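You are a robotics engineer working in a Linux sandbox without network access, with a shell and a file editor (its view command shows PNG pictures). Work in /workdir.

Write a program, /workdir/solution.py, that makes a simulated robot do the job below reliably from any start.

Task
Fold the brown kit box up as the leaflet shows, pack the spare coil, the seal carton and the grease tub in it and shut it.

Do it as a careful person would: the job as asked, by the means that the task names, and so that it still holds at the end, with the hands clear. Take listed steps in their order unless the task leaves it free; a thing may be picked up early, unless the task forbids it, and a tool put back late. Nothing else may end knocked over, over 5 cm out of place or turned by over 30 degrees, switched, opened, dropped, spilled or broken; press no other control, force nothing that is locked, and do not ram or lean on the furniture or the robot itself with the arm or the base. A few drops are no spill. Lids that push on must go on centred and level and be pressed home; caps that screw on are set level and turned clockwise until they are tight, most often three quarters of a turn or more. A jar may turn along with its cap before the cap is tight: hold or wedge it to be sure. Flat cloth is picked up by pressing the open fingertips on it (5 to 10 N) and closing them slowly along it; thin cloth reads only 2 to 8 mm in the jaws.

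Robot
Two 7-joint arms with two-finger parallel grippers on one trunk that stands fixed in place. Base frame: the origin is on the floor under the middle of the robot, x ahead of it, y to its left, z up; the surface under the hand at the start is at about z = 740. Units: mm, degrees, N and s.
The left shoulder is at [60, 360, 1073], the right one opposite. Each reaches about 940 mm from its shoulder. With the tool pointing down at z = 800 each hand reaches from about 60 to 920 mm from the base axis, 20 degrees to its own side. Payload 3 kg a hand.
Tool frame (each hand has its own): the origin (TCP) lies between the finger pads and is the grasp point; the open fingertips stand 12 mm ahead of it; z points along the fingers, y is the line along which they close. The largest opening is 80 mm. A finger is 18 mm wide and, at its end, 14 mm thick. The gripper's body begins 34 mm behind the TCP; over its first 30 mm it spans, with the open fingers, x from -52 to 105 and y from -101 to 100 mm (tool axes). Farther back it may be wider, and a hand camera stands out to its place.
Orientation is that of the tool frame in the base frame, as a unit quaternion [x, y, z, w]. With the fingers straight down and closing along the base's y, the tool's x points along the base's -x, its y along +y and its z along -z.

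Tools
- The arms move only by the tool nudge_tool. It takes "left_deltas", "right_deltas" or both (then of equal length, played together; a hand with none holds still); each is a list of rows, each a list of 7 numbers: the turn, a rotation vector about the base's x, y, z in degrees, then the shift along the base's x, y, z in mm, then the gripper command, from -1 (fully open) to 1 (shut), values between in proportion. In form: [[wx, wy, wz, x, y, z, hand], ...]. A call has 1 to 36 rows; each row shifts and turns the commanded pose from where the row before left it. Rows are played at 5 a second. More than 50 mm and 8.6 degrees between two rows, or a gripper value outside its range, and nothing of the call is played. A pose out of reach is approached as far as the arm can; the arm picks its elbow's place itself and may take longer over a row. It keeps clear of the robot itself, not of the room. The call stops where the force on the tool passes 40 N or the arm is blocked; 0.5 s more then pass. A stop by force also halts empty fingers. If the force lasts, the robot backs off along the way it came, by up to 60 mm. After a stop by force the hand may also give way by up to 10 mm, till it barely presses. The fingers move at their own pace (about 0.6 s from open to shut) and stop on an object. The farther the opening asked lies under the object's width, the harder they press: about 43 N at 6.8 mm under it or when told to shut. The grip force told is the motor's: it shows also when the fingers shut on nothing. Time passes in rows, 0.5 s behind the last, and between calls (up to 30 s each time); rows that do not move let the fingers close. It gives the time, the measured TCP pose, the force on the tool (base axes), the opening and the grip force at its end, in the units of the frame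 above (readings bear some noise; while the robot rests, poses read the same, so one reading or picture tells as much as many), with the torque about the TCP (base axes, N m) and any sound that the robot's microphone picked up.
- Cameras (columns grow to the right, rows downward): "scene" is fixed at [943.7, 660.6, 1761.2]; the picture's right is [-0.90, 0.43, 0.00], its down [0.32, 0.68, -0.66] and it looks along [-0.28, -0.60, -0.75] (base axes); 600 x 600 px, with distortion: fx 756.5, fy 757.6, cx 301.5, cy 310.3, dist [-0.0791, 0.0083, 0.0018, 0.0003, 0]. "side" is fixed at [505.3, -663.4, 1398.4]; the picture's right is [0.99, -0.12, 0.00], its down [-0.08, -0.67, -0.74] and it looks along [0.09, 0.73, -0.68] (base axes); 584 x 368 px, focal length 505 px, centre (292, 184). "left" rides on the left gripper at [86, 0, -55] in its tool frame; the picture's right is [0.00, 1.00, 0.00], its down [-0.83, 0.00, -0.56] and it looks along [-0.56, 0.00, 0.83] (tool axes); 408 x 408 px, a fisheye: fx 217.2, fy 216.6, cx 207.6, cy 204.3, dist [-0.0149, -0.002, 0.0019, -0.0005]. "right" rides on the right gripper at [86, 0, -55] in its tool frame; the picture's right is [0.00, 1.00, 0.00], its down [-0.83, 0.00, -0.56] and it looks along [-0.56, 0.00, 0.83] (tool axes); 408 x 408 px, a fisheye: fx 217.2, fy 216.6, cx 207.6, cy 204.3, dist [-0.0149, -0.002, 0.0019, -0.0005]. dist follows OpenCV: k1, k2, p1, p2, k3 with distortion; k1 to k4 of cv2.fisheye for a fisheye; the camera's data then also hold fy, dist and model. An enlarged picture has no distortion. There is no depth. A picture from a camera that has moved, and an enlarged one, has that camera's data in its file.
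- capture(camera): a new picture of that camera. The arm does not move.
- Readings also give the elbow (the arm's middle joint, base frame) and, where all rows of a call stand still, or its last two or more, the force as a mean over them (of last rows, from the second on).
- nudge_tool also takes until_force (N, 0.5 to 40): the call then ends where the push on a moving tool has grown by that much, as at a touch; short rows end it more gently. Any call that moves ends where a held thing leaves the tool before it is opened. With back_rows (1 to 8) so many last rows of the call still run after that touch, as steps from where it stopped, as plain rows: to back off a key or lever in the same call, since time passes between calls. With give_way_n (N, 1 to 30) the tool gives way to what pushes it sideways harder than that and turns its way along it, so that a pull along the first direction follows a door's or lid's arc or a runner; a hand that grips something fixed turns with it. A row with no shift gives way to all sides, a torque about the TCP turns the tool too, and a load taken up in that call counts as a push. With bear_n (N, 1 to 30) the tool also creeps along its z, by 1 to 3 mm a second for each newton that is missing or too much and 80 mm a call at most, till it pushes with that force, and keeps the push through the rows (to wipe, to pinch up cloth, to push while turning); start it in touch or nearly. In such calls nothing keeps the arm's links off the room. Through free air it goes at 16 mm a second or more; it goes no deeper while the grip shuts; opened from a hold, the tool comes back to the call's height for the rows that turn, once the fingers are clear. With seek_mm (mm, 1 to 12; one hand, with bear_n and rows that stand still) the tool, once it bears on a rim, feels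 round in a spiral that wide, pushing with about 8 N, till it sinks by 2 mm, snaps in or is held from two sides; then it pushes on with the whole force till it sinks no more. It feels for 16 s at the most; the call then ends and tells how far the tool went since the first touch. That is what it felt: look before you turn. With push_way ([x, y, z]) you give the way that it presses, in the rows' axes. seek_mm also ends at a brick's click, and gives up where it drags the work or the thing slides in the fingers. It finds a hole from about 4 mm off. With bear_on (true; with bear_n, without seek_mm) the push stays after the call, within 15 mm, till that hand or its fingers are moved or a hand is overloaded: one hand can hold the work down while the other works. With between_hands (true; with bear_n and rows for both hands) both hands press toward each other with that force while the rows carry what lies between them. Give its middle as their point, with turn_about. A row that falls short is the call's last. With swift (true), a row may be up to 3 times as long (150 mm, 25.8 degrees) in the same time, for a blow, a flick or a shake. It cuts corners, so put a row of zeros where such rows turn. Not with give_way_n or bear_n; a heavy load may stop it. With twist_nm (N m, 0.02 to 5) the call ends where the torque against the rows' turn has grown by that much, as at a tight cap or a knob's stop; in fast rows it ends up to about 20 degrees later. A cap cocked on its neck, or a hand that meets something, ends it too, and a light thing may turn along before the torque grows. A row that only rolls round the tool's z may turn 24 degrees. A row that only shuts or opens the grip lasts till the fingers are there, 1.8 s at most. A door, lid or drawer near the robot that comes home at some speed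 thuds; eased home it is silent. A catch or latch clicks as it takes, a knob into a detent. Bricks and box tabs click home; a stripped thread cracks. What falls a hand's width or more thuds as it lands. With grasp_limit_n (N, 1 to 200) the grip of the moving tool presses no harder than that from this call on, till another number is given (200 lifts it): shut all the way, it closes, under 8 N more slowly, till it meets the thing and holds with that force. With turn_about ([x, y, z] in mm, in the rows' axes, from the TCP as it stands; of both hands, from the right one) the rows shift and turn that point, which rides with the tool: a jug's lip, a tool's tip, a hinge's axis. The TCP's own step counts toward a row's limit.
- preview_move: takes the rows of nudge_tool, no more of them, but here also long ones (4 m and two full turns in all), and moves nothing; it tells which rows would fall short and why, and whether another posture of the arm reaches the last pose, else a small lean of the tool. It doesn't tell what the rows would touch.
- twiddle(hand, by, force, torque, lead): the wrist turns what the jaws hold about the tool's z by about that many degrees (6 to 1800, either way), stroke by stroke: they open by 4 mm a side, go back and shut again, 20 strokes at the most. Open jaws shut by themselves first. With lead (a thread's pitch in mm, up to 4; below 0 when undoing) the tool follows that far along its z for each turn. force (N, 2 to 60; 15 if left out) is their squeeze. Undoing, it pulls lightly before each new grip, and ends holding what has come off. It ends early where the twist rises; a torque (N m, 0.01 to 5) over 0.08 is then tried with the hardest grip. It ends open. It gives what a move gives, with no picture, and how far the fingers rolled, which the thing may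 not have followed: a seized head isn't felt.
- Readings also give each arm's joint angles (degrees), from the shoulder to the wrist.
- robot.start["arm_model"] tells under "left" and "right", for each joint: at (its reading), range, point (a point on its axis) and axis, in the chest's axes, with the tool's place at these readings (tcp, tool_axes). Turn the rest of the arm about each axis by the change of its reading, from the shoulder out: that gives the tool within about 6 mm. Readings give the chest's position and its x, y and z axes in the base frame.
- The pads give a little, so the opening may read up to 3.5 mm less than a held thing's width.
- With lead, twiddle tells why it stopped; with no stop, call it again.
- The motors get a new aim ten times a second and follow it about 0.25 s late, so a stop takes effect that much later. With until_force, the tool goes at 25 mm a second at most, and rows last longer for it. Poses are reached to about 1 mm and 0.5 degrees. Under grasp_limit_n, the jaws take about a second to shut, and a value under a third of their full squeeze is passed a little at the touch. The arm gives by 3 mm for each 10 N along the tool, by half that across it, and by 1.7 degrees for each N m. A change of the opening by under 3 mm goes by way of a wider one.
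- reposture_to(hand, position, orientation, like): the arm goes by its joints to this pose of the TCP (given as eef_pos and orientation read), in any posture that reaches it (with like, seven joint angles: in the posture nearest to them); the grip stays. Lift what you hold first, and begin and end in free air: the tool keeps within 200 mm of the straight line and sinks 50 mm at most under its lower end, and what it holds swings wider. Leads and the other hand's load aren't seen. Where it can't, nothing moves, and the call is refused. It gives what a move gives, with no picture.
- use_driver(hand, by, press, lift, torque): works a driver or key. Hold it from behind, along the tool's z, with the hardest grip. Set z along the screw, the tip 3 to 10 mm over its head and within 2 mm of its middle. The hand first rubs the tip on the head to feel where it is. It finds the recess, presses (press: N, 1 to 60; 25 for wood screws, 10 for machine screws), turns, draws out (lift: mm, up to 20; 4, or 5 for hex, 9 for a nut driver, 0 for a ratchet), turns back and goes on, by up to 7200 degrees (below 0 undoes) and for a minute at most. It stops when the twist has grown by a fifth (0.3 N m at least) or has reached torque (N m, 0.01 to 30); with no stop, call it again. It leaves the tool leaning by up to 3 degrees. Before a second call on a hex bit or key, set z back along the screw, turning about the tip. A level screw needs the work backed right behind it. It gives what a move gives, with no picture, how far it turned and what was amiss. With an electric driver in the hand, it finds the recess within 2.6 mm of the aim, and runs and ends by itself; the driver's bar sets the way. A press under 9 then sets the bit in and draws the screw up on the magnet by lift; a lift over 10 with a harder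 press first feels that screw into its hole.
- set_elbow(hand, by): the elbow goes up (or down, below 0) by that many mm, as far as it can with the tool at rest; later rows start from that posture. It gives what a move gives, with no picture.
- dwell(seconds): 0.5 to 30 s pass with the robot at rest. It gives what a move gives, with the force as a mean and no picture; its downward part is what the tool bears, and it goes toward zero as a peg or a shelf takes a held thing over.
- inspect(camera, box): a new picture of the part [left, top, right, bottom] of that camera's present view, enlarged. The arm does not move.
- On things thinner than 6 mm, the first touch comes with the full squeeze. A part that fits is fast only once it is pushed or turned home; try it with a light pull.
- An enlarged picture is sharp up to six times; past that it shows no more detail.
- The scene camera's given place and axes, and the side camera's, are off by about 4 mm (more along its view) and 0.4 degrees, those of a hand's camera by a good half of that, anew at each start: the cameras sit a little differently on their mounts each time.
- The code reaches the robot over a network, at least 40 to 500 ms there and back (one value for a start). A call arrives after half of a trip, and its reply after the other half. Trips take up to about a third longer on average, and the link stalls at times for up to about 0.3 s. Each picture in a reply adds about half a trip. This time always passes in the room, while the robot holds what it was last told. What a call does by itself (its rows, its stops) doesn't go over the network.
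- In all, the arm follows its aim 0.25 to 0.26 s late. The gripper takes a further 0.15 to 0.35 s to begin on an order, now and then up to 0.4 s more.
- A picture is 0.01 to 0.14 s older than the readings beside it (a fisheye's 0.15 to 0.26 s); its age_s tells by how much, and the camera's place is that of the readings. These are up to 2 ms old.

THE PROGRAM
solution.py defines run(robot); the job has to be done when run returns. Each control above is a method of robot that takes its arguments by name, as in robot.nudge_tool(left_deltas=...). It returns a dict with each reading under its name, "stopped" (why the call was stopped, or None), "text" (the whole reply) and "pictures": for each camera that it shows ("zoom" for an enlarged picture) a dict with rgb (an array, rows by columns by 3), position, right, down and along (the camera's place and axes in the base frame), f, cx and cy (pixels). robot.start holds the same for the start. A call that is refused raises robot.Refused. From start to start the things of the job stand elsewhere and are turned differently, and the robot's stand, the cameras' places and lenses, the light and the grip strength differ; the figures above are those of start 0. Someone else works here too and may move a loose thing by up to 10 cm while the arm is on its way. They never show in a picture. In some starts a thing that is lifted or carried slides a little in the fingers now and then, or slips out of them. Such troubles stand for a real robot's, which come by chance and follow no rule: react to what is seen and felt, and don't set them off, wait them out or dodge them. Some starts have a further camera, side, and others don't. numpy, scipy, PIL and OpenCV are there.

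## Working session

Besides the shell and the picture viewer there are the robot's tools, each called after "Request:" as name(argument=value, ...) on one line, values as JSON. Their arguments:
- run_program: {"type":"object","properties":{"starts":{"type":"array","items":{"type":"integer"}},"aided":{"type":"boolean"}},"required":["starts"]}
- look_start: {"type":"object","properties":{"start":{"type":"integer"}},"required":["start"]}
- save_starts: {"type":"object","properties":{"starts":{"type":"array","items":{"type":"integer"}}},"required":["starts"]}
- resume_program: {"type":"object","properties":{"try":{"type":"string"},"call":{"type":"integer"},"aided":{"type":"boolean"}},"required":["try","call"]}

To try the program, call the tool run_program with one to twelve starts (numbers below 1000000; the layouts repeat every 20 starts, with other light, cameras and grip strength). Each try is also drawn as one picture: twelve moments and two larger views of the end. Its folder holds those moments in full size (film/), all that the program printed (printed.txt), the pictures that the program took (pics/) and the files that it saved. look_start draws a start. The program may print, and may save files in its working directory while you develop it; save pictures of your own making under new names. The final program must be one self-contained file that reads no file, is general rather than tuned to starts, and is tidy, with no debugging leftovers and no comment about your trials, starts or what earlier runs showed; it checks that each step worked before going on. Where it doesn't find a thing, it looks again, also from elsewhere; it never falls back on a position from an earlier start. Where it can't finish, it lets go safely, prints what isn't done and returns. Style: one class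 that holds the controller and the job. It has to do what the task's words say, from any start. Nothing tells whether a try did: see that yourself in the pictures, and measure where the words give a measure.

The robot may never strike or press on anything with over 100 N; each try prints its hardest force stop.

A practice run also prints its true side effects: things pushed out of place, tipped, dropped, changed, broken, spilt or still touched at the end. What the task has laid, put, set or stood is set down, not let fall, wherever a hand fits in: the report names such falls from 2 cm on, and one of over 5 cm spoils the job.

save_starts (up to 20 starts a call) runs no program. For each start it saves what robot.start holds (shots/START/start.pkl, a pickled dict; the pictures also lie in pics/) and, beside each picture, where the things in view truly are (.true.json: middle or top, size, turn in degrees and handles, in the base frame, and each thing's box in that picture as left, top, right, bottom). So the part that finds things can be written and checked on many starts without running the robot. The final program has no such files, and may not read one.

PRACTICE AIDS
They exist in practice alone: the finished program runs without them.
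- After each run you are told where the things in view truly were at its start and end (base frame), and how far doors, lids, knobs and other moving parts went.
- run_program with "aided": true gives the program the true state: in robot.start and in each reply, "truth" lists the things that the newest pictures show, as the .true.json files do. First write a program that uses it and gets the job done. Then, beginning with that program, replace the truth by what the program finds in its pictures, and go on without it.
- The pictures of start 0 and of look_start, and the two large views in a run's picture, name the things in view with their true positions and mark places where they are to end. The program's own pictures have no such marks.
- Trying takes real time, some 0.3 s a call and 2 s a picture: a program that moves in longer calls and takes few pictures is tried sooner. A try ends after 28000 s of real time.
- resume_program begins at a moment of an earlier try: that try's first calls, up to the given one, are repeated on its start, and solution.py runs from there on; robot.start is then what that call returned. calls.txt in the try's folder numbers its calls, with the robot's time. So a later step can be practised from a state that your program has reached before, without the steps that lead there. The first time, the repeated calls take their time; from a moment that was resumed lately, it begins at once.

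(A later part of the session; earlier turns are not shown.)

```bash
cd /workdir; cat src/d_job.py
```

```text
    # ---------------------------------------------------------------- the job, step by step

    def workplace(self, stage):
        """Where the box's floor is to lie: near the table's edge, but clear of the trunk."""
        from_edge, from_robot = {'folding': (140, 430), 'rearing': (-25, 385), 'reared': (20, 335),
                                 'packing': (95, 430)}[stage]
        return np.array([max(from_robot, self.limits['near'] + from_edge), min(0, self.limits['left'] - 260)])

    def lies_at(self, place, slack=1):
        return (abs(np.r_[self.origin[:2] - place, self.yaw]) < slack * np.array((10, 18, 5))).all()

    def drag_blank(self):
        """One stroke of both hands that slides the blank to its workplace and turns it there."""
        start, goal = self.origin, np.r_[self.workplace('folding'), TABLE_Z]
        twist = np.clip(1.3 * self.turn_left(), -50, 50)
        height = dict.fromkeys(HANDS, 12)

        def on_blank(hand, part, turned):
            way = 90 * SIDE[hand] + turned * twist
            spot = start + part * (goal - start) + 95 * level(way) + height[hand] * Z
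            return self.local(standing(spot, posture(way, 10, way), 12))

        self.travel({hand: on_blank(hand, -.05, -.5) for hand in HANDS})
        self.move({hand: self.shifted(hand, -8 * Z) for hand in HANDS}, step=2, still=2)
        self.bear(HANDS, 5.5)
        for hand in HANDS:
            height[hand] += self.shifted(hand)[0][2] - on_blank(hand, 0, 0)[0][2]
        self.move({hand: on_blank(hand, 1.06, -.5) for hand in HANDS}, step=5)
        self.move({hand: [on_blank(hand, 1.06, turned) for turned in np.linspace(-.4, .5, 10)] for hand in HANDS},
                  step=2.7)
        self.move({hand: [self.shifted(hand, k * Z) for k in (2, 4, 8, 30)] for hand in HANDS})
        self.set_frame(goal, self.yaw + .75 * twist)

    def lift_edge(self, hand, hinge, way, length, angle, rotation, hold, force):
        """Presses a finger against the edge of a flat panel and takes the edge up by friction."""
        out = level(way)
        face = foremost(rotation, -out)

        def beside(gap, height):
            return pose(hinge + (length + gap) * out + height * Z, rotation, 0, face)

        def edge(at):
            return (length * cos(at) + HALF * sin(at)) * out + length * sin(at) * Z

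        self.travel({hand: beside(6, 14)})
        self.go(hand, beside(4, 5), step=2, still=1)
        self.skim(hand)
        hold()
        self.creep(hand, -out, force, 12)
        marks = [0, *range(6, angle - 1, 8), angle]
        for start, end in zip(marks, marks[1:]):
            ease = out * np.clip((self.force(hand) @ out - force) * .12, -.6, .6)
            self.go(hand, [self.shifted(hand, edge(at) - edge(start) + ease)
                           for at in np.linspace(start, end, 4)[1:]], step=5, still=2)
            force *= .9
        self.go(hand, self.shifted(hand, (length * (1 - cos(angle)) + 9) * out), step=5)

    def overfold(self, hand, hinge, way, length, angle, rotation):
        """Pushes a raised panel upright and far beyond, as it springs back by some two fifths."""
        out = level(way)
        face = foremost(rotation, -out)

        def at(reach, height):
            return pose(hinge + reach * out + height * Z, rotation, 0, face)

        def behind(fold):
            return at((length - 9) * cos(fold) + HALF * sin(fold),
                      HALF + (length - 9) * sin(fold) - HALF * cos(fold))

        self.travel({hand: at(length + 10, 8)})
        self.go(hand, [at(HALF + length * cos(fold), max(4, length * sin(fold) - 9))
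                       for fold in range(25, 91, 5)], step=4)
        self.go(hand, [behind(fold) for fold in np.linspace(95, angle, 14)], step=4, still=2)
        self.wait(5)
        self.go(hand, [behind(fold) for fold in np.linspace(angle - 5, 70, 9)] + [at(28, length - 7)], step=8)

    def next_push(self, panel, goal, first):
        """The angle to push a panel to: farther than last time if it has sprung back short of its goal."""
        if panel in self.pushes and self.fold[panel] > .6 * goal:
            self.pushes[panel] += 1.5 * (goal - self.fold[panel])
        return min(self.pushes.setdefault(panel, first), 172)

    def crease(self, hand, panel, hinge, way, length, goal, lifter, pusher, hold, force=14):
        """Folds a short panel up so that it rests near the goal angle."""
        hinge = np.r_[hinge, 0]
        if self.fold[panel] < 12:
            self.expect(panel, 22)
            self.lift_edge(hand, hinge, way, length, 50, lifter, hold, force)
        else:
            hold()
        self.look(hand)
        if self.fold[panel] < 12:
            return
        push = self.next_push(panel, goal, goal / .59 + 5)
        self.expect(panel, goal)
        self.overfold(hand, hinge, way, length, push, pusher)

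    def fold_side(self, hand):
        side = SIDE[hand]
        self.crease(hand, hand + ' side', (0, 81.5 * side), 90 * side, 43.5, 91,
                    posture(180), posture(90 * side, 8, 90 * side),
                    lambda: self.hold_down(OTHER[hand], (0, -45 * side), posture(-90 * side, 10, -90 * side), 50))
        for end in ENDS:
            self.expect(f'{hand} {end} ear', -30 * (self.fold[hand + ' side'] > 60))

    def draw_back(self):
        """Takes a blank that has been shoved back to its workplace, by its right side, which stands."""
        def astride(height, opening):
            return pose((0, -81.5, height), posture(0), opening)

        self.park('left')
        self.travel({'right': astride(70, 50)})
        self.go('right', astride(14, 50), step=8, still=1)
        self.pinch('right', 1, 5)
        self.set_frame(self.workplace('folding'), 0)
        self.go('right', astride(14, 0), step=4, swing=1, still=2)

    def fold_ear(self, hand, end):
        """Swings an ear in across the floor. The finger rises as it goes, to keep the ear off the floor."""
        side, sign = SIDE[hand], ENDS[end]
        panel, rotation = f'{hand} {end} ear', posture(90 - 90 * sign)

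        def behind(fold):
            along = sign * cos(fold) * U - side * sin(fold) * V
            normal = sign * sin(fold) * U + side * cos(fold) * V
            hinge = np.array([66 * sign, 82.7 * side, np.interp(fold, (45, 105, 135), (22, 36, 32))])
            corner = np.array(foremost(rotation, -normal))
            return pose(hinge + 32 * along + HALF * normal, rotation, 0, corner)

        if end == 'front':
            self.hold_down(OTHER[hand], (155 + 15 * side, -35 * side), posture(0, 15, -45 * side), 50, 20)
        else:
            self.hold_down(OTHER[hand], (-115, -22 * side), posture(180), 78, 20)
        self.look(hand)
        self.travel({hand: behind(-70)})
        push = self.next_push(panel, 85, EAR_PUSH[end])
        self.expect(panel, 40)
        self.go(hand, [behind(fold) for fold in range(-60, 71, 10)], step=7)
        if self.go(hand, [behind(fold) for fold in np.linspace(75, push, 16)], step=4, until_force=8):
            self.wait(3)
            self.expect(panel, 85)
            self.go(hand, [behind(fold) for fold in range(140, 60, -10)], step=7)
        else:
            self.go(hand, behind(40), step=7)

    def square_sides(self):
        """Presses both sides upright, which brings the ears down for the front wall to roll over."""
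        def beside(gap):
            rotations = {hand: posture(90 * SIDE[hand], 8, 90 * SIDE[hand]) for hand in HANDS}
            return {hand: pose((0, SIDE[hand] * (81.5 + HALF + gap), 30), rotation, 0,
                               foremost(rotation, -SIDE[hand] * V)) for hand, rotation in rotations.items()}

        self.travel(beside(20))
        self.move(beside(4), step=4)
        self.move(beside(-2), step=1, still=5)
        self.move(beside(15), step=4)

    def front_height(self):
        """How high the far edge of the front wall's inner half stands."""
        bends = np.cumsum([self.fold[panel] for panel in FRONT])
        return sin(bends) @ (43.5, 6.1, 44.4)

    def raise_front(self):
        """Breaks the crease of the front wall, so that the wall's far edge stays off the table."""
        hinge, length, rotation = np.array([-69, -52, 0]), 94, posture(-90, 10, -90)
        face = foremost(rotation, U)

        def hold():
            self.hold_down('left', (15, 42), posture(90, 10, 90), 50)

        def at(reach, height):
            return pose(hinge - reach * U + height * Z, rotation, 0, face)

        flat = self.front_height() < 8
        for panel in FRONT:
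            self.expect(panel, 10 * (panel != 'inner wall'))
        if flat:
            self.lift_edge('right', hinge, 180, length, 38, rotation, hold, 7)
        else:
            hold()
        self.travel({'right': at(length + 8, 10)}, 40)
        self.go('right', at(length + 4, 5.5), step=1.5, still=1)
        self.skim('right')
        self.creep('right', U, 5, 14, .25)
        self.go('right', [at(length * cos(fold) - 1, max(1.5, length * sin(fold) - 16))
                          for fold in range(15, 61, 5)], step=3, still=2)
        self.go('right', self.shifted('right', -55 * U), step=6)

    def roll_front(self):
        """Stands the front wall up and rolls its inner half over the ears, between the open fingers."""
        def outside(fold, gap=0):
            opening = np.interp(fold, (55, 70), (0, 34))
            rotation = posture(90, np.interp(fold, (20, 50), (0, 15)), 180)
            reach = np.interp(fold, (30, 65), (68, 75.4)) + 94 * cos(fold) + gap
            return pose((-reach, 42, max(5, 94 * sin(fold) - 18)), rotation, opening,
                        foremost(rotation, U, 13 + opening / 2))

        def rolling(fold):
            lean = min(15, (150 - fold) / 3)
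            rotation, outer = posture(90, lean, 180), 13 * (fold < 90 - lean)
            crease = -69 * U + 44.9 * Z + 6.1 * steep(90 - min(fold, 80))
            point = crease + (25 - fold / 25 + outer) * steep(90 - fold) + HALF * steep(180 - fold)
            return pose(point + 42 * V, rotation, 34, foremost(rotation, U, 17 + outer))

        self.travel({'left': outside(15, 12)})
        self.go('left', [outside(fold) for fold in range(15, 76, 5)], step=3)
        self.go('left', [rolling(fold) for fold in range(0, 151, 10)], step=3, still=2)

    def reroll_front(self):
        """Rolls a front wall that is creased already. The hand leans, so that its outer finger
        holds the wall upright while the inner one comes down on the wall's inner half."""
        def shut(u, z):
            return pose((u, 42, z), posture(90, 15, 180), 0, foremost(posture(90, 15, 180), U))

        def astride(u, z, lean=35):
            rotation = posture(90, lean, 180)
            return pose((u, 42, z), rotation, 44, foremost(rotation, -U, 22))

        self.travel({'left': shut(-172, 10)}, 130)
        self.go('left', [shut(-140, 10), shut(-112, 18), shut(-95, 29), shut(-72, 34)], step=3, still=10)
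        self.go('left', [shut(-125, 40), astride(-165, 32)], step=8, swing=3, still=3)
        self.go('left', [astride(-100, 30), astride(-71, 37)], step=3)
        self.go('left', [astride(-71, 23 + .4 * lean, lean) for lean in range(30, 9, -5)], step=3, still=2)

    def squeeze_front(self):
        """Squeezes the rolled wall shut, and afresh if the jaws stop short."""
        for _ in range(3):
            self.go('left', pose((-64, 42, 10), posture(90), 34), step=1, still=2)
            self.grip('left', 20)
            self.grip('left', 0, 15, grasp_limit_n=200)
            if self.width('left') < 10.5:
                break
        self.pinch('left', 6, 10.5)

    def lock_front(self):
        """Rolls the front wall over the ears, squeezes it shut and presses its tabs into the floor."""
        roll = self.reroll_front if sum(self.fold[panel] for panel in FRONT) > 55 else self.roll_front
        self.clicks = 0
        self.square_sides()
        self.hold_down('right', (160, -20), posture(0, 15, 0), 78)
        self.look('left')
        for panel in (*FRONT, 'left front ear', 'right front ear'):
            self.expect(panel, 90)
        roll()
        self.go('left', pose((-64, 42, 18), posture(90), 34), step=2, still=2)
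        try:
            self.rise('right')
            self.park('right')
            self.squeeze_front()
        except InterruptedError:
            self.grip('left', 80)       # else the wall springs open against the fingers and hangs on them
            raise
        self.press_front()

    def press_front(self):
        """Pushes the rolled wall down, first in the left hand and then at its other end, till both tabs click."""
        if self.where('left')[2] > 100:
            self.seize_front_wall()
        self.grip('left', 0, 3, grasp_limit_n=20)
        for _ in range(9):
            missing = 36 - self.force('left')[2]
            if missing < 3 or self.clicks > 1:
                break
            self.go('left', self.shifted('left', -min(2.5, .25 * missing) * Z), step=.5, still=2)
        self.go('left', self.shifted('left', 2 * Z), step=.5, still=2, grasp_limit_n=9)
        rotation = posture(-90, 12, -90)
        self.travel({'right': standing(np.array([-65, -120, 70]), rotation)})
        self.go('right', standing(np.array([-65, -58, 54]), rotation), step=8)
        self.creep('right', -Z, 30, 20, .3)
        self.go('right', [self.shifted('right', shift) for shift in (4 * Z, 16 * Z, 24 * Z - 60 * V)], step=10)
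        self.park('right')
        self.go('left', self.shifted('left', 3 * Z), step=1, still=1)       # off the floor, before the fingers open

    def wall_grip(self, opening, tilt, height=13):
        """The left hand astride the front wall of a tray that is reared by `tilt`."""
        return reared(pose((-66, 42, height), posture(90), opening), tilt)

    def seize_front_wall(self):
        tilt = self.fold['floor']
        self.park('right')
        self.travel({'left': self.wall_grip(44, tilt, 80)}, 190)
        self.go('left', self.wall_grip(44, tilt), step=8, still=1)
        self.pinch('left', 6, 11.5)
        self.unsure |= {'floor', 'back wall'}
        return tilt

    def slide_tray(self, stage, tilt):
        """Takes the tray that the left hand holds to a workplace, and sets it straight."""
        self.set_frame(self.workplace(stage), 0)
        self.go('left', self.wall_grip(0, tilt), step=6, swing=2, still=2)

    def fold_back_wall(self):
        """Tips the tray upright over the back wall. It then rests half reared, with the lid flat."""
        first = self.seize_front_wall()
        self.slide_tray('rearing', first)
        self.fold.update({'floor': 38, 'back wall': 0})
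        self.go('left', [self.wall_grip(0, tilt) for tilt in np.linspace(first, 86, 25)[1:]], still=2)
        self.wait(6)
        self.go('left', [self.wall_grip(0, tilt) for tilt in range(84, 43, -4)], still=2)
        self.slide_tray('reared', 43)
        self.grip('left', 40)
        self.go('left', self.wall_grip(40, 43, 75), step=10)
< truncated lines 303-418 >
...)
        self.carry(hand, thing, route)
        if self.touch_down(hand) > tips + 12:
            self.carry(hand, thing, [*route[-2::-1], home], route[-1][0][2] + 8)
            self.touch_down(hand)
        self.let_go(hand)
        self.rise(hand, 110)
        self.upsets[thing] -= 1

    def hand_for(self, thing):
        return 'left' if self.things[thing][1] > self.workplace('folding')[1] else 'right'

    def turn_left(self):
        """How far the blank has still to turn. If it lies the wrong way round, its lid goes by the right."""
        return wrap(-self.yaw - 40) + 40

    def room(self, spots):
        """How far these spots are from where the blank will sweep and the hands will work."""
        place = self.workplace('folding')
        start, end = self.origin[:2], place
        sweep = ([(start + k * (end - start), self.yaw) for k in np.linspace(0, 1, 12)]
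                 + [(end, self.yaw + k * self.turn_left()) for k in np.linspace(0, 1, 30)])
        gaps = [abs(spots[:, 1] - place[1]) - 150]
        for middle, yaw in sweep:
            u, v = turn(Z, -yaw)[:2, :2] @ (spots - middle).T
            gaps.append(np.min([np.hypot(np.maximum(abs(u - mid) - length, 0), np.maximum(abs(v) - width, 0))
                                for mid, length, width in ((56, 219, 80), (50, 172, 125))], axis=0))
        return np.min(gaps, axis=0)

    def in_the_way(self, thing):
        return self.room(self.things[thing][None])[0] < (38 if self.fold['left side'] > 60 else 45)

    def move_aside(self, thing):
        hand, limits = self.hand_for(thing), self.limits
        spots = np.mgrid[limits['near'] + 40:limits['near'] + 400:10,
                         limits['right'] + 35:limits['left'] - 35:5].reshape(2, -1).T
        cost = np.linalg.norm(spots - self.things[thing], axis=1) + 20 * np.maximum(62 - self.room(spots), 0)
        for other in SIZE.keys() - {thing}:
            cost += 20 * np.maximum(110 - np.linalg.norm(spots - self.things[other], axis=1), 0)
        cost += 20 * np.maximum(SIDE[hand] * (self.workplace('folding')[1] - spots[:, 1]), 0)
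        cost += 20 * np.maximum(abs(spots[:, 0] - 500) - 200, 0)
        spot = spots[cost.argmin()]
        _, tips = self.pick_up(hand, thing)
        self.set_down(hand, thing, [self.local(pose((*spot, TABLE_Z + 36 + tips), posture(-90 * SIDE[hand])))], tips)

    def is_near_wall(self, thing, yaw):
        """Whether a thing in the box lies where the lid's wings or its flap are to go."""
        u, v = self.in_box(thing)
        along, across = abs(turn(Z, (yaw - self.yaw) * (thing != TUB))[:2, :2]) @ SIZE[thing][:2] / 2
        return abs(v) + across > 69 or u - along < -52

    def set_right(self, thing):
        """Feels how tall a thing stands that was upset, and sees to it that it will not bar the lid."""
        hand = self.hand_for(thing)
        self.park(OTHER[hand])
        middle, yaw = self.locate(hand, thing)
        self.travel({hand: self.local(pose((*middle, TABLE_Z + 75), posture(180)))}, 75)
        height = self.touch_down(hand)
        self.rise(hand, 110)
        if height < 20:
            raise InterruptedError('the ' + thing + ' has moved')
        if height > (34 if self.is_packed(thing) else 38):
            self.lay_flat(hand, thing, height)
        elif self.is_packed(thing) and self.is_near_wall(thing, yaw):
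            self.draw_clear(hand, thing)
        else:
            self.upsets[thing] = 0

    def lay_flat(self, hand, thing, height):
        """Picks up a thing that stands on its side or end, and tips it back beside the box."""
        self.fallen[thing] = height
        try:
            _, tips = self.pick_up(hand, thing)
        finally:
            self.fallen.clear()
        side, others = SIDE[hand], np.array([self.in_box(other) for other in SIZE.keys() - {thing}])
        u = max(range(60, -71, -10), key=lambda u: np.linalg.norm(others - (u, 215 * side), axis=1).min())
        self.set_down(hand, thing, [pose((u, 165 * side, 52 + tips), posture(-90 * side, lean, 90 * side))
                                    for lean in (0, 45)], tips)

    def in_box(self, thing):
        return (self.axes.T @ (np.r_[self.things[thing], 0] - self.origin))[:2]

    def is_packed(self, thing):
        return self.is_locked() and (abs(self.in_box(thing)) < (58, 72)).all()

    def free_place(self, thing):
        """The spot nearest to a thing's place where it and the fingers clear the walls and the other things."""
        spots = np.mgrid[-44:48:2, -50:52:2].reshape(2, -1).T
        needs = np.add(FOOTPRINT[thing], (0, 17))
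        gaps = [np.min((62, 80) - abs(spots - (2, 0)) - needs, axis=1)]
        gaps += [np.max(abs(spots - self.in_box(other)) - needs - FOOTPRINT[other], axis=1)
                 for other in SIZE if other != thing and self.is_packed(other)]
        return spots[np.argmin(np.linalg.norm(spots - PLACE[thing], axis=1) - 10 * np.min(gaps, axis=0).clip(max=4))]

    def pack(self, thing):
        """Carries a thing low and wide of the lid to the side of the box, and only just over the wall into it."""
        hand = self.hand_for(thing)
        u, v = self.free_place(thing)
        span, tips = self.pick_up(hand, thing)
        wide = self.shifted(hand, max(0, 195 - SIDE[hand] * self.where(hand)[1]) * SIDE[hand] * V)
        route = [(u, wide[0][1], 36), (u, 135 * SIDE[hand], 36), (u, v, 52)]
        if thing == CARTON and span < SIZE[thing][0]:       # held crosswise, it is set down to be gripped afresh
            del route[1:]
        self.set_down(hand, thing, [wide] + [pose(point + tips * Z, posture(180)) for point in route], tips)

    def swing_lid(self):
        """The right hand swings the lid over till the flap is near the front wall; the left steadies the tray."""
        slant, creased = posture(180, 35, 180), self.fold['lid'] > 20
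        start = self.lid_angle() - 3

        def on_lid(angle):
            if creased:     # pushed near its crease, it takes the back wall along
                wall, reach = np.interp(angle, (start, 150), (self.fold['back wall'], 90)), 35
                lean = np.interp(angle, (80, 120), (32, 45))
            else:
                wall, reach = min(angle - self.fold['lid'], 90), np.interp(angle, (75, 120, 155), (108, 90, 38))
                lean = np.interp(angle, (35, 60, 80, 130), (7, 15, 15, 40))
            rotation, normal = posture(0, lean), steep(angle - 90)
            root = 69 * U + HALF * (Z + normal) + 43.5 * steep(wall)
            point = reach * steep(angle) if angle >= 75 or creased else 129 * steep(angle) + 14 * rotation[:, 2]
            return pose(root + point, rotation, 50, foremost(rotation, -normal, 0))

        def astride(height, opening):
            return pose((-28, 81.5, 25) + height * steep(125), slant, opening)

        def ahead(u, z):
            return pose((u, 0, z), slant, 50, foremost(slant, U, 0))

        position, rotation, opening = on_lid(start)
        behind = position + 16 * U, rotation, opening
        if creased:     # the hand's body has to pass the lid's top edge
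            behind = pose((170 + 129 * cos(min(start, 90)), 0, 75), posture(0), opening)
        self.travel({'left': astride(50, 30), 'right': behind}, max(165, self.box_height() + 35))
        self.go('left', astride(0, 30), step=6, still=1)
        self.pinch('left', 1, 5)
        self.unsure |= {'back wall', 'lid', 'flap'}
        self.go('right', [on_lid(angle) for angle in np.linspace(start, 120, 30)], step=8, still=2)
        self.grip('left', 22)
        self.go('left', [astride(45, 22), ahead(-100, 75), ahead(-90, 40)], step=12)
        self.go('left', ahead(-71, 38), step=2)
        self.go('right', [on_lid(angle) for angle in range(123, 158, 2)], step=4, still=2)
        self.go('left', [ahead(-100, 42), ahead(-100, 112)], step=8)

    def shut_lid(self):
        """The left hand, a finger on the flap and one on the lid, tucks the flap in; the right backs the wall."""
        slant, backing = posture(90, 22, 180), posture(0, 40)

        def behind(u, z):
            return pose((u, 0, z), backing, 50, foremost(backing, -U, 0))

        def on_flap(lid, flap, gap=0):
            point = (69 * U + 44.9 * Z + 128 * steep(lid) + 16 * steep(lid + flap)
                     + (HALF + gap) * steep(lid + flap - 90))
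            return pose(point, slant, 30, (0, -15 - 13 * (lid + flap < 202), 12))

        flap, self.pressed = self.fold['flap'], False
        self.swing_lid()
        self.travel({'left': on_flap(155, flap, 14)}, 135)
        self.go('left', on_flap(155, flap, -1), step=2, still=1)
        self.go('right', [self.shifted('right', 14 * steep(65)), behind(88, 70), behind(80, 38)], step=8)
        self.go('right', behind(70.4, 38), step=2, still=1)
        self.go('left', [on_flap(156, at) for at in np.linspace(flap, 85, 6)], step=1.2)
        for lid, flap in ((158, 105), (161, 112), (165, 112), (168, 106)):
            self.go('left', on_flap(lid, flap), step=1.2, still=1)
        self.go('right', [behind(85, 40), behind(110, 120)], step=8)
        self.go('left', self.shifted('left', (-21, 0, -5)), step=1.5, still=1)
        self.grip('left', 44)
        self.press_lid()

    def press_lid(self):
        """Presses a lid whose flap is tucked in all the way down, and gives it time to show that it stays."""
        def on_lid(angle):
            return pose(69 * U + 46.3 * Z + 112 * steep(angle), posture(90, 22, 180), 44, (0, 22, 12))

        if self.where('left')[2] > 100:
            self.travel({'left': on_lid(158)}, 135)
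        self.unsure |= {'back wall', 'lid'}
        for angle in (172, 175, 177, 179, 181):
            self.go('left', on_lid(angle), step=1, still=2)
            if self.force('left')[2] > 15:
                break
        self.wait(3)
        self.fold.update({'back wall': 88, 'lid': 92, 'flap': 88})
        self.go('left', self.shifted('left', 45 * steep(112)), step=2)
        self.wait(5)
        self.pressed = True

    def box_height(self):
        return folded(self.shape())[:, 0, 2].max() - TABLE_Z

    def lid_angle(self):
        """How far the lid has swung up from the table; it is shut at 180."""
        return self.fold['back wall'] + self.fold['lid']

    def is_flat(self):
        return max(self.fold.values()) < 12

    def is_locked(self):
        return self.fold['front wall'] > 80 and self.fold['wall top'] + self.fold['inner wall'] > 150

    def to_do(self):
        """The steps that the last look shows as not yet done, in their order: name, tries allowed, action."""
        fold = self.fold
        loose = [thing for thing in SIZE if not self.is_packed(thing)]
        lid_ready = min(fold['left wing'], fold['right wing']) > 80 and fold['flap'] > FLAP - 14
        folding = len(loose) == len(SIZE) and not lid_ready
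        for thing in filter(self.in_the_way, loose):
            if folding and self.tries[name := f'move the {thing} aside'] < 5:
                yield name, 5, partial(self.move_aside, thing)
        if not self.is_locked():
            if self.is_flat() and not any(self.mount[hand].any() for hand in HANDS):
                if not self.lies_at(self.workplace('folding')):
                    yield 'lay the blank straight', 14, self.drag_blank
                yield 'check the cameras', 3, self.calibrate
            if fold['right side'] > 70 and not self.lies_at(self.workplace('folding'), 2):
                if fold['front wall'] < 45 and self.tries[name := 'draw the blank back'] < 4:
                    yield name, 4, self.draw_back
            for hand in HANDS[::-1]:
                if fold[hand + ' side'] < (88 if max(fold[f'{hand} {end} ear'] for end in ENDS) < 20 else 60):
                    yield f'fold the {hand} side', 8, partial(self.fold_side, hand)
            for hand in HANDS:
                for end in ENDS:
                    if fold[f'{hand} {end} ear'] < EAR_LEAST[end]:
                        yield f'fold the {hand} {end} ear', 6, partial(self.fold_ear, hand, end)
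            if self.front_height() < 18 and fold['front wall'] < 20:
                yield 'raise the front wall', 8, self.raise_front
            yield 'lock the front wall', 6, self.lock_front
        if self.clicks < 2 and self.tries[name := 'press the front wall home'] < 2:
            yield name, 2, self.press_front
        if folding:
            if fold['floor'] < 22:
                yield 'fold the back wall', 9, self.fold_back_wall
            for hand in HANDS:
                if fold[hand + ' wing'] < 86:
                    yield f'fold the {hand} wing', 8, partial(self.fold_wing, hand)
            yield 'fold the flap', 8, self.fold_flap
        if self.lid_angle() < 162:
            slack = 1.5 if len(loose) == len(SIZE) else 4      # what is packed may be in the fingers' way
            if fold['floor'] > 6 or not self.lies_at(self.workplace('packing'), slack):
                yield 'set the tray down', 6, self.lower_tray
            for thing in +self.upsets:
                if self.tries[name := f'set the {thing} right'] < 10:
                    yield name, 10, partial(self.set_right, thing)
            for thing in loose:
                yield f'pack the {thing}', 8, partial(self.pack, thing)
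            yield 'shut the lid', 5, self.shut_lid
        if self.lid_angle() < 174 or not self.pressed:
            yield 'press the lid home', 3, self.press_lid

    def attempt(self, action):
        """Does a step, frees the hands whether it went through or not, and looks at what has come of it."""
        try:
            action()
            for hand in self.by_load():
                self.release(hand, 110)
        except InterruptedError:
            self.recover()
        for _ in range(3):
            try:
                self.look()
                break
            except InterruptedError:
                self.recover()
        else:
            raise RuntimeError('the hands cannot get to where they see the box')
        for hand in HANDS:
            if self.elbow_aside(hand) > 35:
                self.reset_arm(hand)

    def run(self):
        name = 'find the box and its contents'
        try:
            self.survey()
            while step := next(self.to_do(), None):
                name, allowed, action = step
                if self.tries[name] == allowed:
                    raise RuntimeError(f'{allowed} tries have failed')
                self.attempt(action)
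                self.tries[name] += 1
        except (RuntimeError, InterruptedError, self.robot.Refused) as trouble:
            self.recover()
            print(f'The job is not done. Could not {name}, nor do what follows it: {trouble}.')
        else:
            print('The box is folded, packed and shut.')
            if self.clicks < 2:
                print('The tabs of its front wall were not both heard to click home.')


def run(robot):
    KitBoxJob(robot).run()
```

```bash
cd /workdir; sed -n 85,175p runs/074_start1048/log.txt | cut -c1-220
```

```text
839 raise_front:927 | fw=12 iw=1 wt=16 | d2,-1,-0 L-0,0,19
852    v24 n2 1.00 d-0,-0,-0 fw=10/12 wt=19/16 iw=1/1
852 ## lock the front wall @503,0,1 sw0,1 | | d-0,-0,-0 
862 square_sides:895 | ls=92 rs=92 | d-0,-0,-0 L0,4,-0 R-0,-4,-0
885    v25 n1 0.86 d-1,1,-0
902 roll_front:946 | fw=48 iw=8 wt=34 | d0,1,-0 L-2,1,0 R-2,-0,20
914 roll_front:947 | fw=89 iw=33 lfe=90 wt=98 | d0,1,-0 L8,-1,4 R-3,-1,21
918 lock_front:985 | iw=49 | d0,1,-0 L2,1,4 R-2,1,20
922 lock_front:987 | iw=42 | d-10,1,1 
928 lock_front:988 | bw=-13 fl=11 fw=84 iw=89 wt=54 | d-7,-1,-0 
931 squeeze_front:968 | bw=-10 fl=8 iw=92 | d-6,-1,-0 
934 squeeze_front:969 | bw=-7 fl=5 iw=113 wt=34 | d-6,-1,-0 
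938 squeeze_front:970 | fw=88 iw=120 wt=28 | d-6,-1,-0 
940 squeeze_front:968 | bw=0 fl=0 fw=54 iw=68 wt=45 | d7,-2,-0 
943 squeeze_front:969 | iw=90 lfe=87 wt=26 | d13,-2,-0 
947 squeeze_front:970 | bw=-3 iw=100 ls=89 wt=15 | d13,-2,-0 
948 squeeze_front:968 | bw=-0 fw=50 iw=74 wt=38 | d13,-2,-0 
951 squeeze_front:969 | bw=-3 fw=55 iw=99 lbe=84 wt=11 | d15,-2,-0 
955 squeeze_front:970 | iw=106 wt=3 | d15,-2,-0 L-0,1,3
960 squeeze_front:973 | iw=109 wt=-1 | d15,-2,-0 L0,-1,3
963 squeeze_front:973 | ls=86 | d15,-2,-0 L1,-0,4
970 squeeze_front:973 | wt=-4 | d15,-2,-0 L0,0,3
976 squeeze_front:973 | iw=111 | d15,-1,-0 
991 lock_front:991 | bw=-0 fw=50 iw=86 wt=25 | d15,-1,-0 
991 !! the fingers do not hold what they should w=80.0,77.9 | | d15,-1,-0 
994 release:424 | iw=68 wt=22 | d15,-1,-0 
reset left [2. 1.] -1
reset right [21. -4.] -3
1006    v26 n2 1.00 d-0,1,-0 fw=52/50 wt=10/22 iw=78/68 lfe=87/84 rfe=89/88
1006 ## lock the front wall AGAIN @520,-1,1 sw0,1 | | d-0,1,-0 
1017 square_sides:895 | ls=92 | d-1,1,-0 L-0,5,-0 R1,-4,1
1040    v27 n1 0.87 d-0,0,-0
1059 reroll_front:960 | fw=85 lfe=90 | d-0,1,-0 R-4,-1,20
1064 reroll_front:961 | fw=51 | d-0,1,-0 R-3,-1,21
1073 reroll_front:962 | fw=89 | d-0,1,-0 L-3,0,1 R-2,-2,21
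1078 reroll_front:963 | iw=81 wt=34 | d-0,1,-0 L-1,2,1 R-3,-1,20
1081 !m lock_front:985 stopped in row 2 (right hand): F at 40 N (the readings are from after the stop); the commanded pose is now the measured one[-49.  42.  31.]sw8,19 | fw=80 iw=90 wt=39 | d10,1,-0 
1083 !m release:424 a hand falls short[164. -20. 110.]sw8,18 | | d10,1,-0 
1086 release:424 | bw=-8 fl=11 fw=62 iw=82 wt=30 | d15,1,-0 
1090 release:424 | bw=0 fl=0 fw=51 iw=68 wt=22 | d22,3,-0 
reset left [19.  3.] -1
reset right [41. 18.] -2
1103    v28 n2 1.00 d-0,1,0 fw=53/51 wt=12/22 iw=76/68 lfe=92/88 rfe=89/88
1103 ## lock the front wall AGAIN @544,3,1 sw1,1 | | d-0,1,0 
1139    v29 n1 0.86 d-0,1,0
1157 reroll_front:960 | fw=87 | d1,1,0 L-3,1,2 R-5,-2,20
1163 reroll_front:961 | fw=51 | d1,1,0 R-4,-0,21
1172 reroll_front:962 | fw=84 | d1,1,0 L-3,-1,0 R-5,-0,21
1177 reroll_front:963 | fw=80 iw=93 wt=8 | d1,1,0 L-4,-0,0 R-1,-1,21
1181 lock_front:985 | fw=70 iw=134 rfe=92 wt=-16 | d1,2,0 L-2,3,15 R-2,-0,20
1196 squeeze_front:969 | wt=-13 | d1,1,0 L-5,7,35
1202 !m squeeze_front:968 a hand falls short[-63.  40.  24.]sw14,-4 | rfe=89 wt=-17 | d1,-0,0 
1204 lock_front:991 | fw=52 iw=86 wt=3 | d0,-0,-1 
1204 !! a hand falls short w=79.7,77.7 | | d0,-0,-1 
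1207 !m release:424 a hand falls short[-64.  41.  83.]sw13,-4 | fw=45 iw=81 wt=11 | d-0,1,-1 
reset left [30.  6.] -2
reset right [22. -4.] -3
1222    v30 n2 1.00 d-1,0,-0 fw=45/45 wt=6/11 iw=86/81 lfe=91/88 rfe=89/88
1222 ## lock the front wall AGAIN @547,4,0 sw1,2 | | d-1,0,-0 
1256    v31 n1 0.86 d-0,1,-0
1276 reroll_front:960 | fw=87 | d-0,1,-0 R-4,-2,20
1281 reroll_front:961 | fw=51 | d1,1,-0 R-4,-1,20
1290 reroll_front:962 | fw=89 | d1,1,-0 R-2,-1,20
1295 reroll_front:963 | iw=94 wt=20 | d1,1,-0 L-3,-1,1 R-3,-1,20
1299 lock_front:985 | iw=121 wt=30 | d2,2,-0 L4,-1,0 R-1,-1,19
1303 lock_front:987 | fw=86 iw=116 wt=26 | d-6,1,-0 
1312 squeeze_front:968 | iw=113 | d-7,1,-0 
1314 squeeze_front:969 | fw=91 iw=129 wt=37 | d-1,1,-0 
1319 squeeze_front:970 | iw=121 wt=58 | d3,1,-0 
1337 press_front:1004 | wt=60 | d4,-0,-0 L-3,2,21
1339 press_front:1004 | iw=119 | d4,-0,-0 L-5,5,26
1379 press_front:1009 | wt=64 | d6,-1,-0 L1,2,25 R-5,-3,30
1392 !m release:421 a hand falls short[-61.  39.   4.]sw14,-4 | fw=87 iw=107 wt=46 | d-2,-1,1 L-1,-0,2
1394 release:424 | bw=-6 fl=5 iw=104 | d-8,1,-0 
reset left [38.  7.] -2
reset right [24. -4.] -3
1407 look:697 | fw=51 iw=81 wt=23 | d-12,284,77  heard: thud
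1407 ?v v32 n2 0.00 d-12,284,77 fw=90/51 wt=90/23 iw=90/81 lfe=90/88 rfe=90/88
1417 ?v v33 n2 0.00 d-12,284,77 fw=90/51 wt=90/23 iw=90/81 lfe=90/88 rfe=90/88
1430 ?v v34 n4 0.00 d-12,284,77 fw=90/51 wt=90/23 iw=90/81 lfe=90/88 rfe=90/88
1449 ?v v35 n6 0.71 d-393,-76,75 fl=22/4 fw=90/51 wt=90/23 iw=90/81 lfe=90/88 rfe=1/88
1449 ## move the spare coil aside @926,379,2 sw-3,-6 | | d-393,-76,75 
1473    v36 spare coil False (array([688.9, 206.2]), 211) ([686.0, 206.0, 754.0], 122.0, 0)
1476    v37 spare coil False None ([744.0, 155.0, 754.0], 120.0, 0)
1480    v38 spare coil False (array([747.6, 157.7]), 211) ([744.0, 155.0, 754.0], 120.0, 0)
1485    v39 spare coil False (array([748.7, 156.6]), 209) ([744.0, 155.0, 754.0], 120.0, 0)
1485 !! the spare coil has moved w=80.0,79.6 | | d-393,-76,75 
reset left [36. 12.] -2
reset right [ 6. -1.] -3
1496 ?v v40 n2 0.05 d-393,-76,75 fl=22/4 fw=90/51 wt=90/23 rfe=1/88
1504 ?v v41 n2 0.70 d-292,-88,76 fl=21/4 fw=90/51 wt=90/23 rfe=0/88
```

```bash
cd /workdir; sed -n 300,425p src/d_job.py
```

```text
        self.slide_tray('reared', 43)
        self.grip('left', 40)
        self.go('left', self.wall_grip(40, 43, 75), step=10)
        self.rise('left', 210)

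    def fold_wing(self, hand):
        side = SIDE[hand]
        self.crease(hand, hand + ' wing', (198, 77.5 * side), 90 * side, 34.5, WING,
                    posture(0), posture(90 * side, 10, 90 * side),
                    lambda: self.hold_down(OTHER[hand], (200, -54 * side), posture(-90 * side, 18, -90 * side), 40))

    def fold_flap(self):
        self.crease('right', 'flap', (240.5, -50), 0, 34, FLAP, posture(-90, 12, -90), posture(-90, 12, -90),
                    lambda: self.hold_down('left', (190, 45), posture(90, 18, 90), 30, 28), 17)

    def lower_tray(self):
        """Sets the tray back on its floor, wholly on the table."""
        tilt = self.seize_front_wall()
        self.slide_tray('packing', tilt)
        self.fold.update({'floor': 0, 'back wall': self.fold['back wall'] + tilt})
        self.go('left', [self.wall_grip(0, at) for at in np.linspace(tilt, 0, 14)[1:]], still=2)
        self.grip('left', 34)

    def surroundings(self, thing):
        """Points of the box, of the other things and of what may stand beyond the line, from a thing's foot."""
        foot = np.r_[self.things[thing], TABLE_Z]
        others = [np.r_[self.things[other], TABLE_Z + 27] + 28 * level(way)
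                  for other in SIZE.keys() - {thing} for way in range(0, 360, 30)]
        beyond = [(foot[0] + x, self.limits['left'] + 50, TABLE_Z + 60) for x in range(-120, 121, 10)]
        return np.r_[folded(self.shape())[:, 0], others, beyond] - foot

    def roomiest_grip(self, thing, yaw):
        """The gap around the best grip, and its camera direction, span, opening and tip height."""
        length, breadth, _ = SIZE[thing]
        lengthwise, crosswise = (yaw + 90, length), (yaw, breadth)
        if thing in self.fallen:
            heights, grips = [self.fallen[thing] - 25], [lengthwise] + [crosswise] * int(self.is_packed(thing))
        elif thing == TUB:
            heights, grips = (8, 17), [(camera, breadth) for camera in (180, 90, 135, 225)]
        else:
            heights, grips = (8, 17), [lengthwise, crosswise] if thing == CARTON else [crosswise, lengthwise]
        points = self.surroundings(thing)

        def gap(grip):
            across, along, height = abs(points @ turn(Z, grip[0])).T
            fingers = along[(height > grip[3]) & (across < 13)] - grip[2] / 2 - 14
            body = np.maximum(along - 101, across - 52)[height > grip[3] + 44]
            return min([3, *fingers, *body])

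        best = max([(180 + wrap(camera, 180), span, min(80, span + spare), tips)
                    for tips in heights for camera, span in grips for spare in (28, 14)], key=gap)
        return gap(best), *best

    def clearer_spot(self, thing):
        """A spot close to a thing that is farther from its neighbours; in the box, one toward its own place."""
        start = self.things[thing]
        if self.is_packed(thing):
            return start + self.axes[:2, :2] @ np.clip(self.free_place(thing) - self.in_box(thing), -40, 40)
        points = self.surroundings(thing)
        points = points[points[:, 2] > 8, :2]
        away = -np.linalg.norm(points, axis=1) ** -4 @ points
        return np.clip(start + 50 * away / np.linalg.norm(away),
                       np.add((self.limits['near'], self.limits['right']), 30), (np.inf, self.limits['left'] - 15))

    def draw_clear(self, hand, thing):
        """Presses on a thing that stands too close to a wall or to other things, and draws it away."""
        start, end = self.things[thing], self.clearer_spot(thing)
        way = np.degrees(np.arctan2(*(end - start)[::-1]))
        rotation = posture(180) if self.is_packed(thing) else posture(180 + wrap(way, 180), 12, way)
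        self.travel({hand: self.local(standing(np.r_[start, TABLE_Z + 75], rotation))}, 150)
        self.touch_down(hand)
        self.creep(hand, -Z, 5, 8, .3)
        self.go(hand, self.shifted(hand, np.r_[end - start, 0] @ self.axes), step=4, still=2)
        self.rise(hand, 130)
        self.things[thing] = end

    def pick_up(self, hand, thing):
        """Grips a thing and lifts it a little; tells its span there, and how high it is held."""
        self.park(OTHER[hand])
        middle, yaw = self.locate(hand, thing)
        gap, camera, span, opening, tips = self.roomiest_grip(thing, yaw)
        if gap < 1.5:
            self.draw_clear(hand, thing)
            middle, yaw = self.locate(hand, thing)
            gap, camera, span, opening, tips = self.roomiest_grip(thing, yaw)
        if gap < -5:
            raise InterruptedError('there is no room for the fingers beside the ' + thing)

        def over(height, opening):
            return self.local(pose((*middle, TABLE_Z + height), posture(camera), opening))

        def confirms(found):
            return found and np.linalg.norm(found[0] - middle) < 14

        if thing not in self.fallen and confirms(self.sight(hand, thing, over(62, 80))):
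            self.go(hand, over(40, opening), step=8, still=2)
        elif confirms(self.locate(hand, thing)):
            self.travel({hand: over(75, opening)}, 75)
        else:
            raise InterruptedError('the ' + thing + ' has moved')
        self.upsets[thing] += 1
        if not self.go(hand, over(tips, opening), step=5, until_force=8):
            raise InterruptedError('a finger lands on the ' + thing)
        self.pinch(hand, 20, span + 10, 20)
        self.carrier = hand
        self.rise(hand, 48 + tips)
        return span, tips

    def carry(self, hand, thing, route, height=0):
        for goal in route:
            self.travel({hand: goal}, max(height, goal[0][2]), still=2)
            self.things[thing] = self.measured(hand)[0][:2]
            if self.width(hand) < 20:
                self.carrier = None
                raise InterruptedError('the ' + thing + ' has slipped out')

    def set_down(self, hand, thing, route, tips):
        """Stands a thing at the end of a route, or back where it was if it meets something there."""
        home = self.shifted(hand)
        self.carry(hand, thing, route)
        if self.touch_down(hand) > tips + 12:
            self.carry(hand, thing, [*route[-2::-1], home], route[-1][0][2] + 8)
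            self.touch_down(hand)
        self.let_go(hand)
        self.rise(hand, 110)
        self.upsets[thing] -= 1
```

```bash
cd /workdir; cat src/b_motion.py
```

```text
class KitBoxJob:
    """The controller and the job. A blocked move raises InterruptedError; giving up, RuntimeError."""

    def __init__(self, robot):
        self.robot = robot
        self.reading = robot.start
        self.clicks = 0
        self.aim = {}
        self.opening = {hand: 80 for hand in HANDS}
        self.things = {}
        self.upsets = Counter()     # how often the handling of each thing has been broken off
        self.fallen = {}            # the height of a thing that stands on its side or end
        self.set_frame((500, 0), 0)
        self.fold = dict.fromkeys(PANELS, 0.0)
        self.unsure = set()
        self.pushes = {}
        self.mount = {hand: np.zeros(6) for hand in HANDS}
        self.table_colour = {}
        self.limits = {}
        self.carrier = None
        self.pressed = False
        self.tries = Counter()
        for hand in HANDS:
            self.take_aim(hand)

    # ---------------------------------------------------------------- moving the hands

    def set_frame(self, middle, yaw):
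        """Notes where the box lies, and with it the things that are packed."""
        packed = {thing: self.in_box(thing) for thing in self.things if self.is_packed(thing)}
        self.origin = np.array([middle[0], middle[1], TABLE_Z])
        self.yaw = wrap(yaw)
        self.axes = turn(Z, yaw)
        self.things.update({thing: self.origin[:2] + self.axes[:2, :2] @ spot for thing, spot in packed.items()})

    def local(self, hand_pose):
        """A pose in the base frame, told in the box frame."""
        position, rotation, opening = hand_pose
        return self.axes.T @ (position - self.origin), self.axes.T @ rotation, opening

    def measured(self, hand):
        return (np.array(self.reading[hand + '_eef_pos']),
                Rotation.from_quat(self.reading[hand + '_orientation']).as_matrix())

    def where(self, hand, on=TIP):
        position, rotation, _ = self.local((*self.measured(hand), 0))
        return position + rotation @ np.asarray(on, float)

    def force(self, hand):
        return self.axes.T @ self.reading[hand + '_force']

    def width(self, hand):
        return self.reading[hand + '_gripper_width']

    def shifted(self, hand, shift=(0, 0, 0), opening=None):
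        position, rotation, was = self.local((*self.aim[hand], self.opening[hand]))
        return position + shift, rotation, was if opening is None else opening

    def take_aim(self, hand, trust=1.0):
        """Draws the remembered aim toward the measured pose, allowing for the arm's give."""
        position, rotation = self.measured(hand)
        load = rotation.T @ self.reading[hand + '_force']
        loaded = np.linalg.norm(load) > 2.5
        if trust == 1:
            self.aim[hand] = position - loaded * rotation @ (load * [.15, .15, .3]), rotation
        elif not loaded:
            old_position, old_rotation = self.aim[hand]
            twist = Rotation.from_matrix(rotation @ old_rotation.T).as_rotvec()
            self.aim[hand] = (old_position + trust * (position - old_position),
                              Rotation.from_rotvec(trust * twist).as_matrix() @ old_rotation)

    def move(self, goals, step=40, swing=8, still=0, **options):
        """Leads each hand through its poses. False tells that a touch ended the move early."""
        goals = {hand: goal if isinstance(goal, list) else [goal] for hand, goal in goals.items()}
        rows = {hand: [] for hand in goals}
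        aim = dict(self.aim)
        for k in range(max(map(len, goals.values()))):
            legs, count = {}, 1
            for hand, poses in goals.items():
                position, rotation, self.opening[hand] = poses[min(k, len(poses) - 1)]
                position, rotation = self.origin + self.axes @ position, self.axes @ rotation
                twist = np.degrees(Rotation.from_matrix(rotation @ aim[hand][1].T).as_rotvec())
                shift = position - aim[hand][0]
                legs[hand], aim[hand] = np.r_[twist, shift], (position, rotation)
                count = max(count, int(np.ceil(max(np.linalg.norm(twist) / swing,
                                                   np.linalg.norm(shift) / step))))
            for hand, leg in legs.items():
                rows[hand] += [[*(leg / count).tolist(), float(1 - self.opening[hand] / 40)]] * count
        for own in rows.values():
            own += [[0] * 6 + own[-1][6:]] * still
        for first in range(0, len(own), 36):
            self.reading = self.robot.nudge_tool(
                **{hand + '_deltas': rows[hand][first:first + 36] for hand in goals}, **options)
            text, stop = self.reading['text'], self.reading['stopped'] or ''
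            self.clicks += sum(line.count('click') for line in text.splitlines() if 'heard' in line)
            if stop or 'out of reach' in text:
                for hand in goals:
                    self.take_aim(hand)
                if 'as was asked' in stop or 'held thing' in stop:
                    return False
                raise InterruptedError(stop or 'out of reach')
        for hand in goals:
            self.aim[hand] = aim[hand]
            lengths = [length for length in np.linalg.norm(np.array(rows[hand])[:, 3:6], axis=1) if length]
            slack = 7 + .35 * np.linalg.norm(self.force(hand)) + .15 * sum(lengths[-1:])
            if np.linalg.norm(aim[hand][0] - self.measured(hand)[0]) > slack:
                self.take_aim(hand)
                raise InterruptedError('a hand falls short')
            if lengths:
                self.take_aim(hand, .6 if len(lengths) > 1 and max(lengths[-3:]) < 2.6 else .2)
        return True

    def go(self, hand, poses, **options):
        return self.move({hand: poses}, **options)

    def grip(self, hand, opening, still=4, **options):
        return self.go(hand, self.shifted(hand, opening=opening), still=still, **options)

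    def wait(self, seconds):
        self.reading = self.robot.dwell(seconds=seconds)

    def wrist(self, hand, rotation):
        """Splits a rotation into a lean and a yaw that lies within the wrist's range."""
        rotation = self.axes @ rotation
        axis = np.cross(Z, -rotation[:, 2])
        size = np.linalg.norm(axis)
        lean = axis / (size + 1e-12) * np.arctan2(size, -rotation[2, 2])
        x, y, _ = Rotation.from_rotvec(-lean).apply(rotation[:, 0])
        middle = -57 * SIDE[hand]
        return lean, middle + wrap(np.degrees(np.arctan2(y, x)) + 180 - middle)

    def route(self, hand, goal, height):
        """Poses that lead up to a height and across, to above the goal."""
        start = self.shifted(hand)
        (lean0, yaw0), (lean1, yaw1) = self.wrist(hand, start[1]), self.wrist(hand, goal[1])
        first, last = (np.r_[end[0][:2], max(height, end[0][2])] for end in (start, goal))
        poses = [(first, *start[1:])] if start[0][2] < height - 1 else []
        count = 1 + int(max(abs(yaw1 - yaw0) / 7.5, np.linalg.norm(last - first) / 42,
                            np.degrees(np.linalg.norm(lean1 - lean0)) / 3))
        for k in np.linspace(0, 1, count + 1)[1:]:
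            lean = Rotation.from_rotvec(lean0 + k * (lean1 - lean0)).as_matrix()
            rotation = self.axes.T @ lean @ turn(Z, yaw0 + k * (yaw1 - yaw0)) @ DOWN
            poses.append((first + k * (last - first), rotation, goal[2]))
        return poses

    def travel(self, goals, height=110, **options):
        """Goes across at a height, and down to the goal only when the fingers are at their opening."""
        self.move({hand: self.route(hand, goal, height) for hand, goal in goals.items()},
                  step=45, swing=8.5, **options)
        for hand, (_, _, opening) in goals.items():
            if hand != self.carrier and abs(self.width(hand) - opening) > 3:
                self.grip(hand, opening, 6, grasp_limit_n=200)
        if any(position[2] < height for position, _, _ in goals.values()):
            self.move(goals, step=25, **options)

    def rise(self, hand, height=100):
        """Lifts a hand straight up, gently at first."""
        rest = max(18, height - self.shifted(hand)[0][2])
        self.go(hand, [self.shifted(hand, k * Z) for k in (2, 4, 7, 11, 18, rest)])

    def park(self, *hands):
        self.travel({hand: self.local(pose((450, 330 * SIDE[hand], TABLE_Z + 210),
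                                           posture(90 * SIDE[hand]), 80)) for hand in hands}, 190)

    def creep(self, hand, way, force, most, gain=.16):
        """Pushes in small steps till the force is there; tells whether it came."""
        self.grip(hand, None, 1)
        while most > 0:
            felt = -self.force(hand) @ way
            if felt > .88 * force:
                return True
            step = np.clip((force - felt) * gain, .3, 2)
            self.go(hand, self.shifted(hand, step * way), step=.55, still=2)
            most -= step
        return False

    def skim(self, hand):
        """Brings the fingertips to just above the table, without touching it."""
        for _ in range(6):
            gap = self.where(hand)[2] - 9 * abs(self.measured(hand)[1][2, 0])
            if .8 < gap < 1.5:
                return
            self.go(hand, self.shifted(hand, .85 * (1.15 - gap) * Z), step=.8, still=2)

    def bear(self, hands, force):
        """Lowers hands that stand just above the card till each presses on it with this force."""
        for _ in range(9):
            missing = {hand: force - self.force(hand)[2] for hand in hands}
            if max(map(abs, missing.values())) < 2:
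                break
            self.move({hand: self.shifted(hand, -np.clip(.33 * missing[hand], -2, 4) * Z) for hand in hands},
                      step=1.5, still=2)
        if any(self.force(hand)[2] < force / 2 or self.where(hand)[2] > 12 for hand in hands):
            raise InterruptedError('a hand does not rest on the card')

    def hold_down(self, hand, spot, rotation, opening, force=22):
        """Sets the fingertips on the card and leaves them pressing there."""
        self.travel({hand: standing(np.r_[spot, 12], rotation, opening)}, 100)
        self.go(hand, standing(np.r_[spot, 4], rotation, opening), step=2, still=2)
        self.bear([hand], force)

    def pinch(self, hand, least, most, force=200):
        """Shuts the fingers on something of a known thickness."""
        self.grip(hand, 0, 5, grasp_limit_n=force)
        for _ in range(10):
            if self.width(hand) < most:
                break
            self.grip(hand, 0, 10)
        if not least < self.width(hand) < most:
            raise InterruptedError('the fingers do not hold what they should')

    def touch_down(self, hand):
        """Lowers a hand till it, or the thing in it, meets something; tells the height of its fingertips."""
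        self.go(hand, self.shifted(hand, (-2 - self.where(hand)[2]) * Z), step=3, until_force=3)
        return self.where(hand)[2]

    def let_go(self, hand):
        self.grip(hand, min(80, self.width(hand) + 10))
        self.carrier = None

    def release(self, hand, height):
        """Lets go and lifts the hand if it is low."""
        if hand == self.carrier:
            self.touch_down(hand)
            self.let_go(hand)
        if self.opening[hand] == 0 and self.width(hand) > 1.5:
            self.grip(hand, min(80, self.width(hand) + 20))
            self.go(hand, self.shifted(hand, -50 * self.shifted(hand)[1][:, 2]), step=8)
        if self.shifted(hand)[0][2] < height - 3:
            self.rise(hand, height)

    def by_load(self):
        return sorted(HANDS, key=lambda hand: self.force(hand)[2])

    def elbow_aside(self, hand):
        """How far the elbow has strayed from the upright plane through shoulder and wrist."""
        shoulder = np.add(self.robot.start['chest position'], self.robot.start['arm_model'][hand]['point'][0])
        position, rotation = self.measured(hand)
        normal = np.cross(position - 200 * rotation[:, 2] - shoulder, Z)
        return abs((self.reading[hand + '_elbow'] - shoulder) @ normal) / np.linalg.norm(normal)

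    def reset_arm(self, hand):
        with suppress(self.robot.Refused):
            self.reading = self.robot.reposture_to(
                hand=hand, position=[480, 280 * SIDE[hand], TABLE_Z + 260], orientation=[0, 1, 0, 0],
                like=self.robot.start[hand + '_joint angles'])
        self.take_aim(hand)

    def recover(self):
        """After a blocked move: frees the hands and brings the arms back to their first posture."""
        for height in (110, 110, 200, 200):
            for hand in self.by_load():
                with suppress(InterruptedError):
                    self.release(hand, height)
        for hand in HANDS:
            if self.where(hand)[2] > 90:
                self.reset_arm(hand)
```

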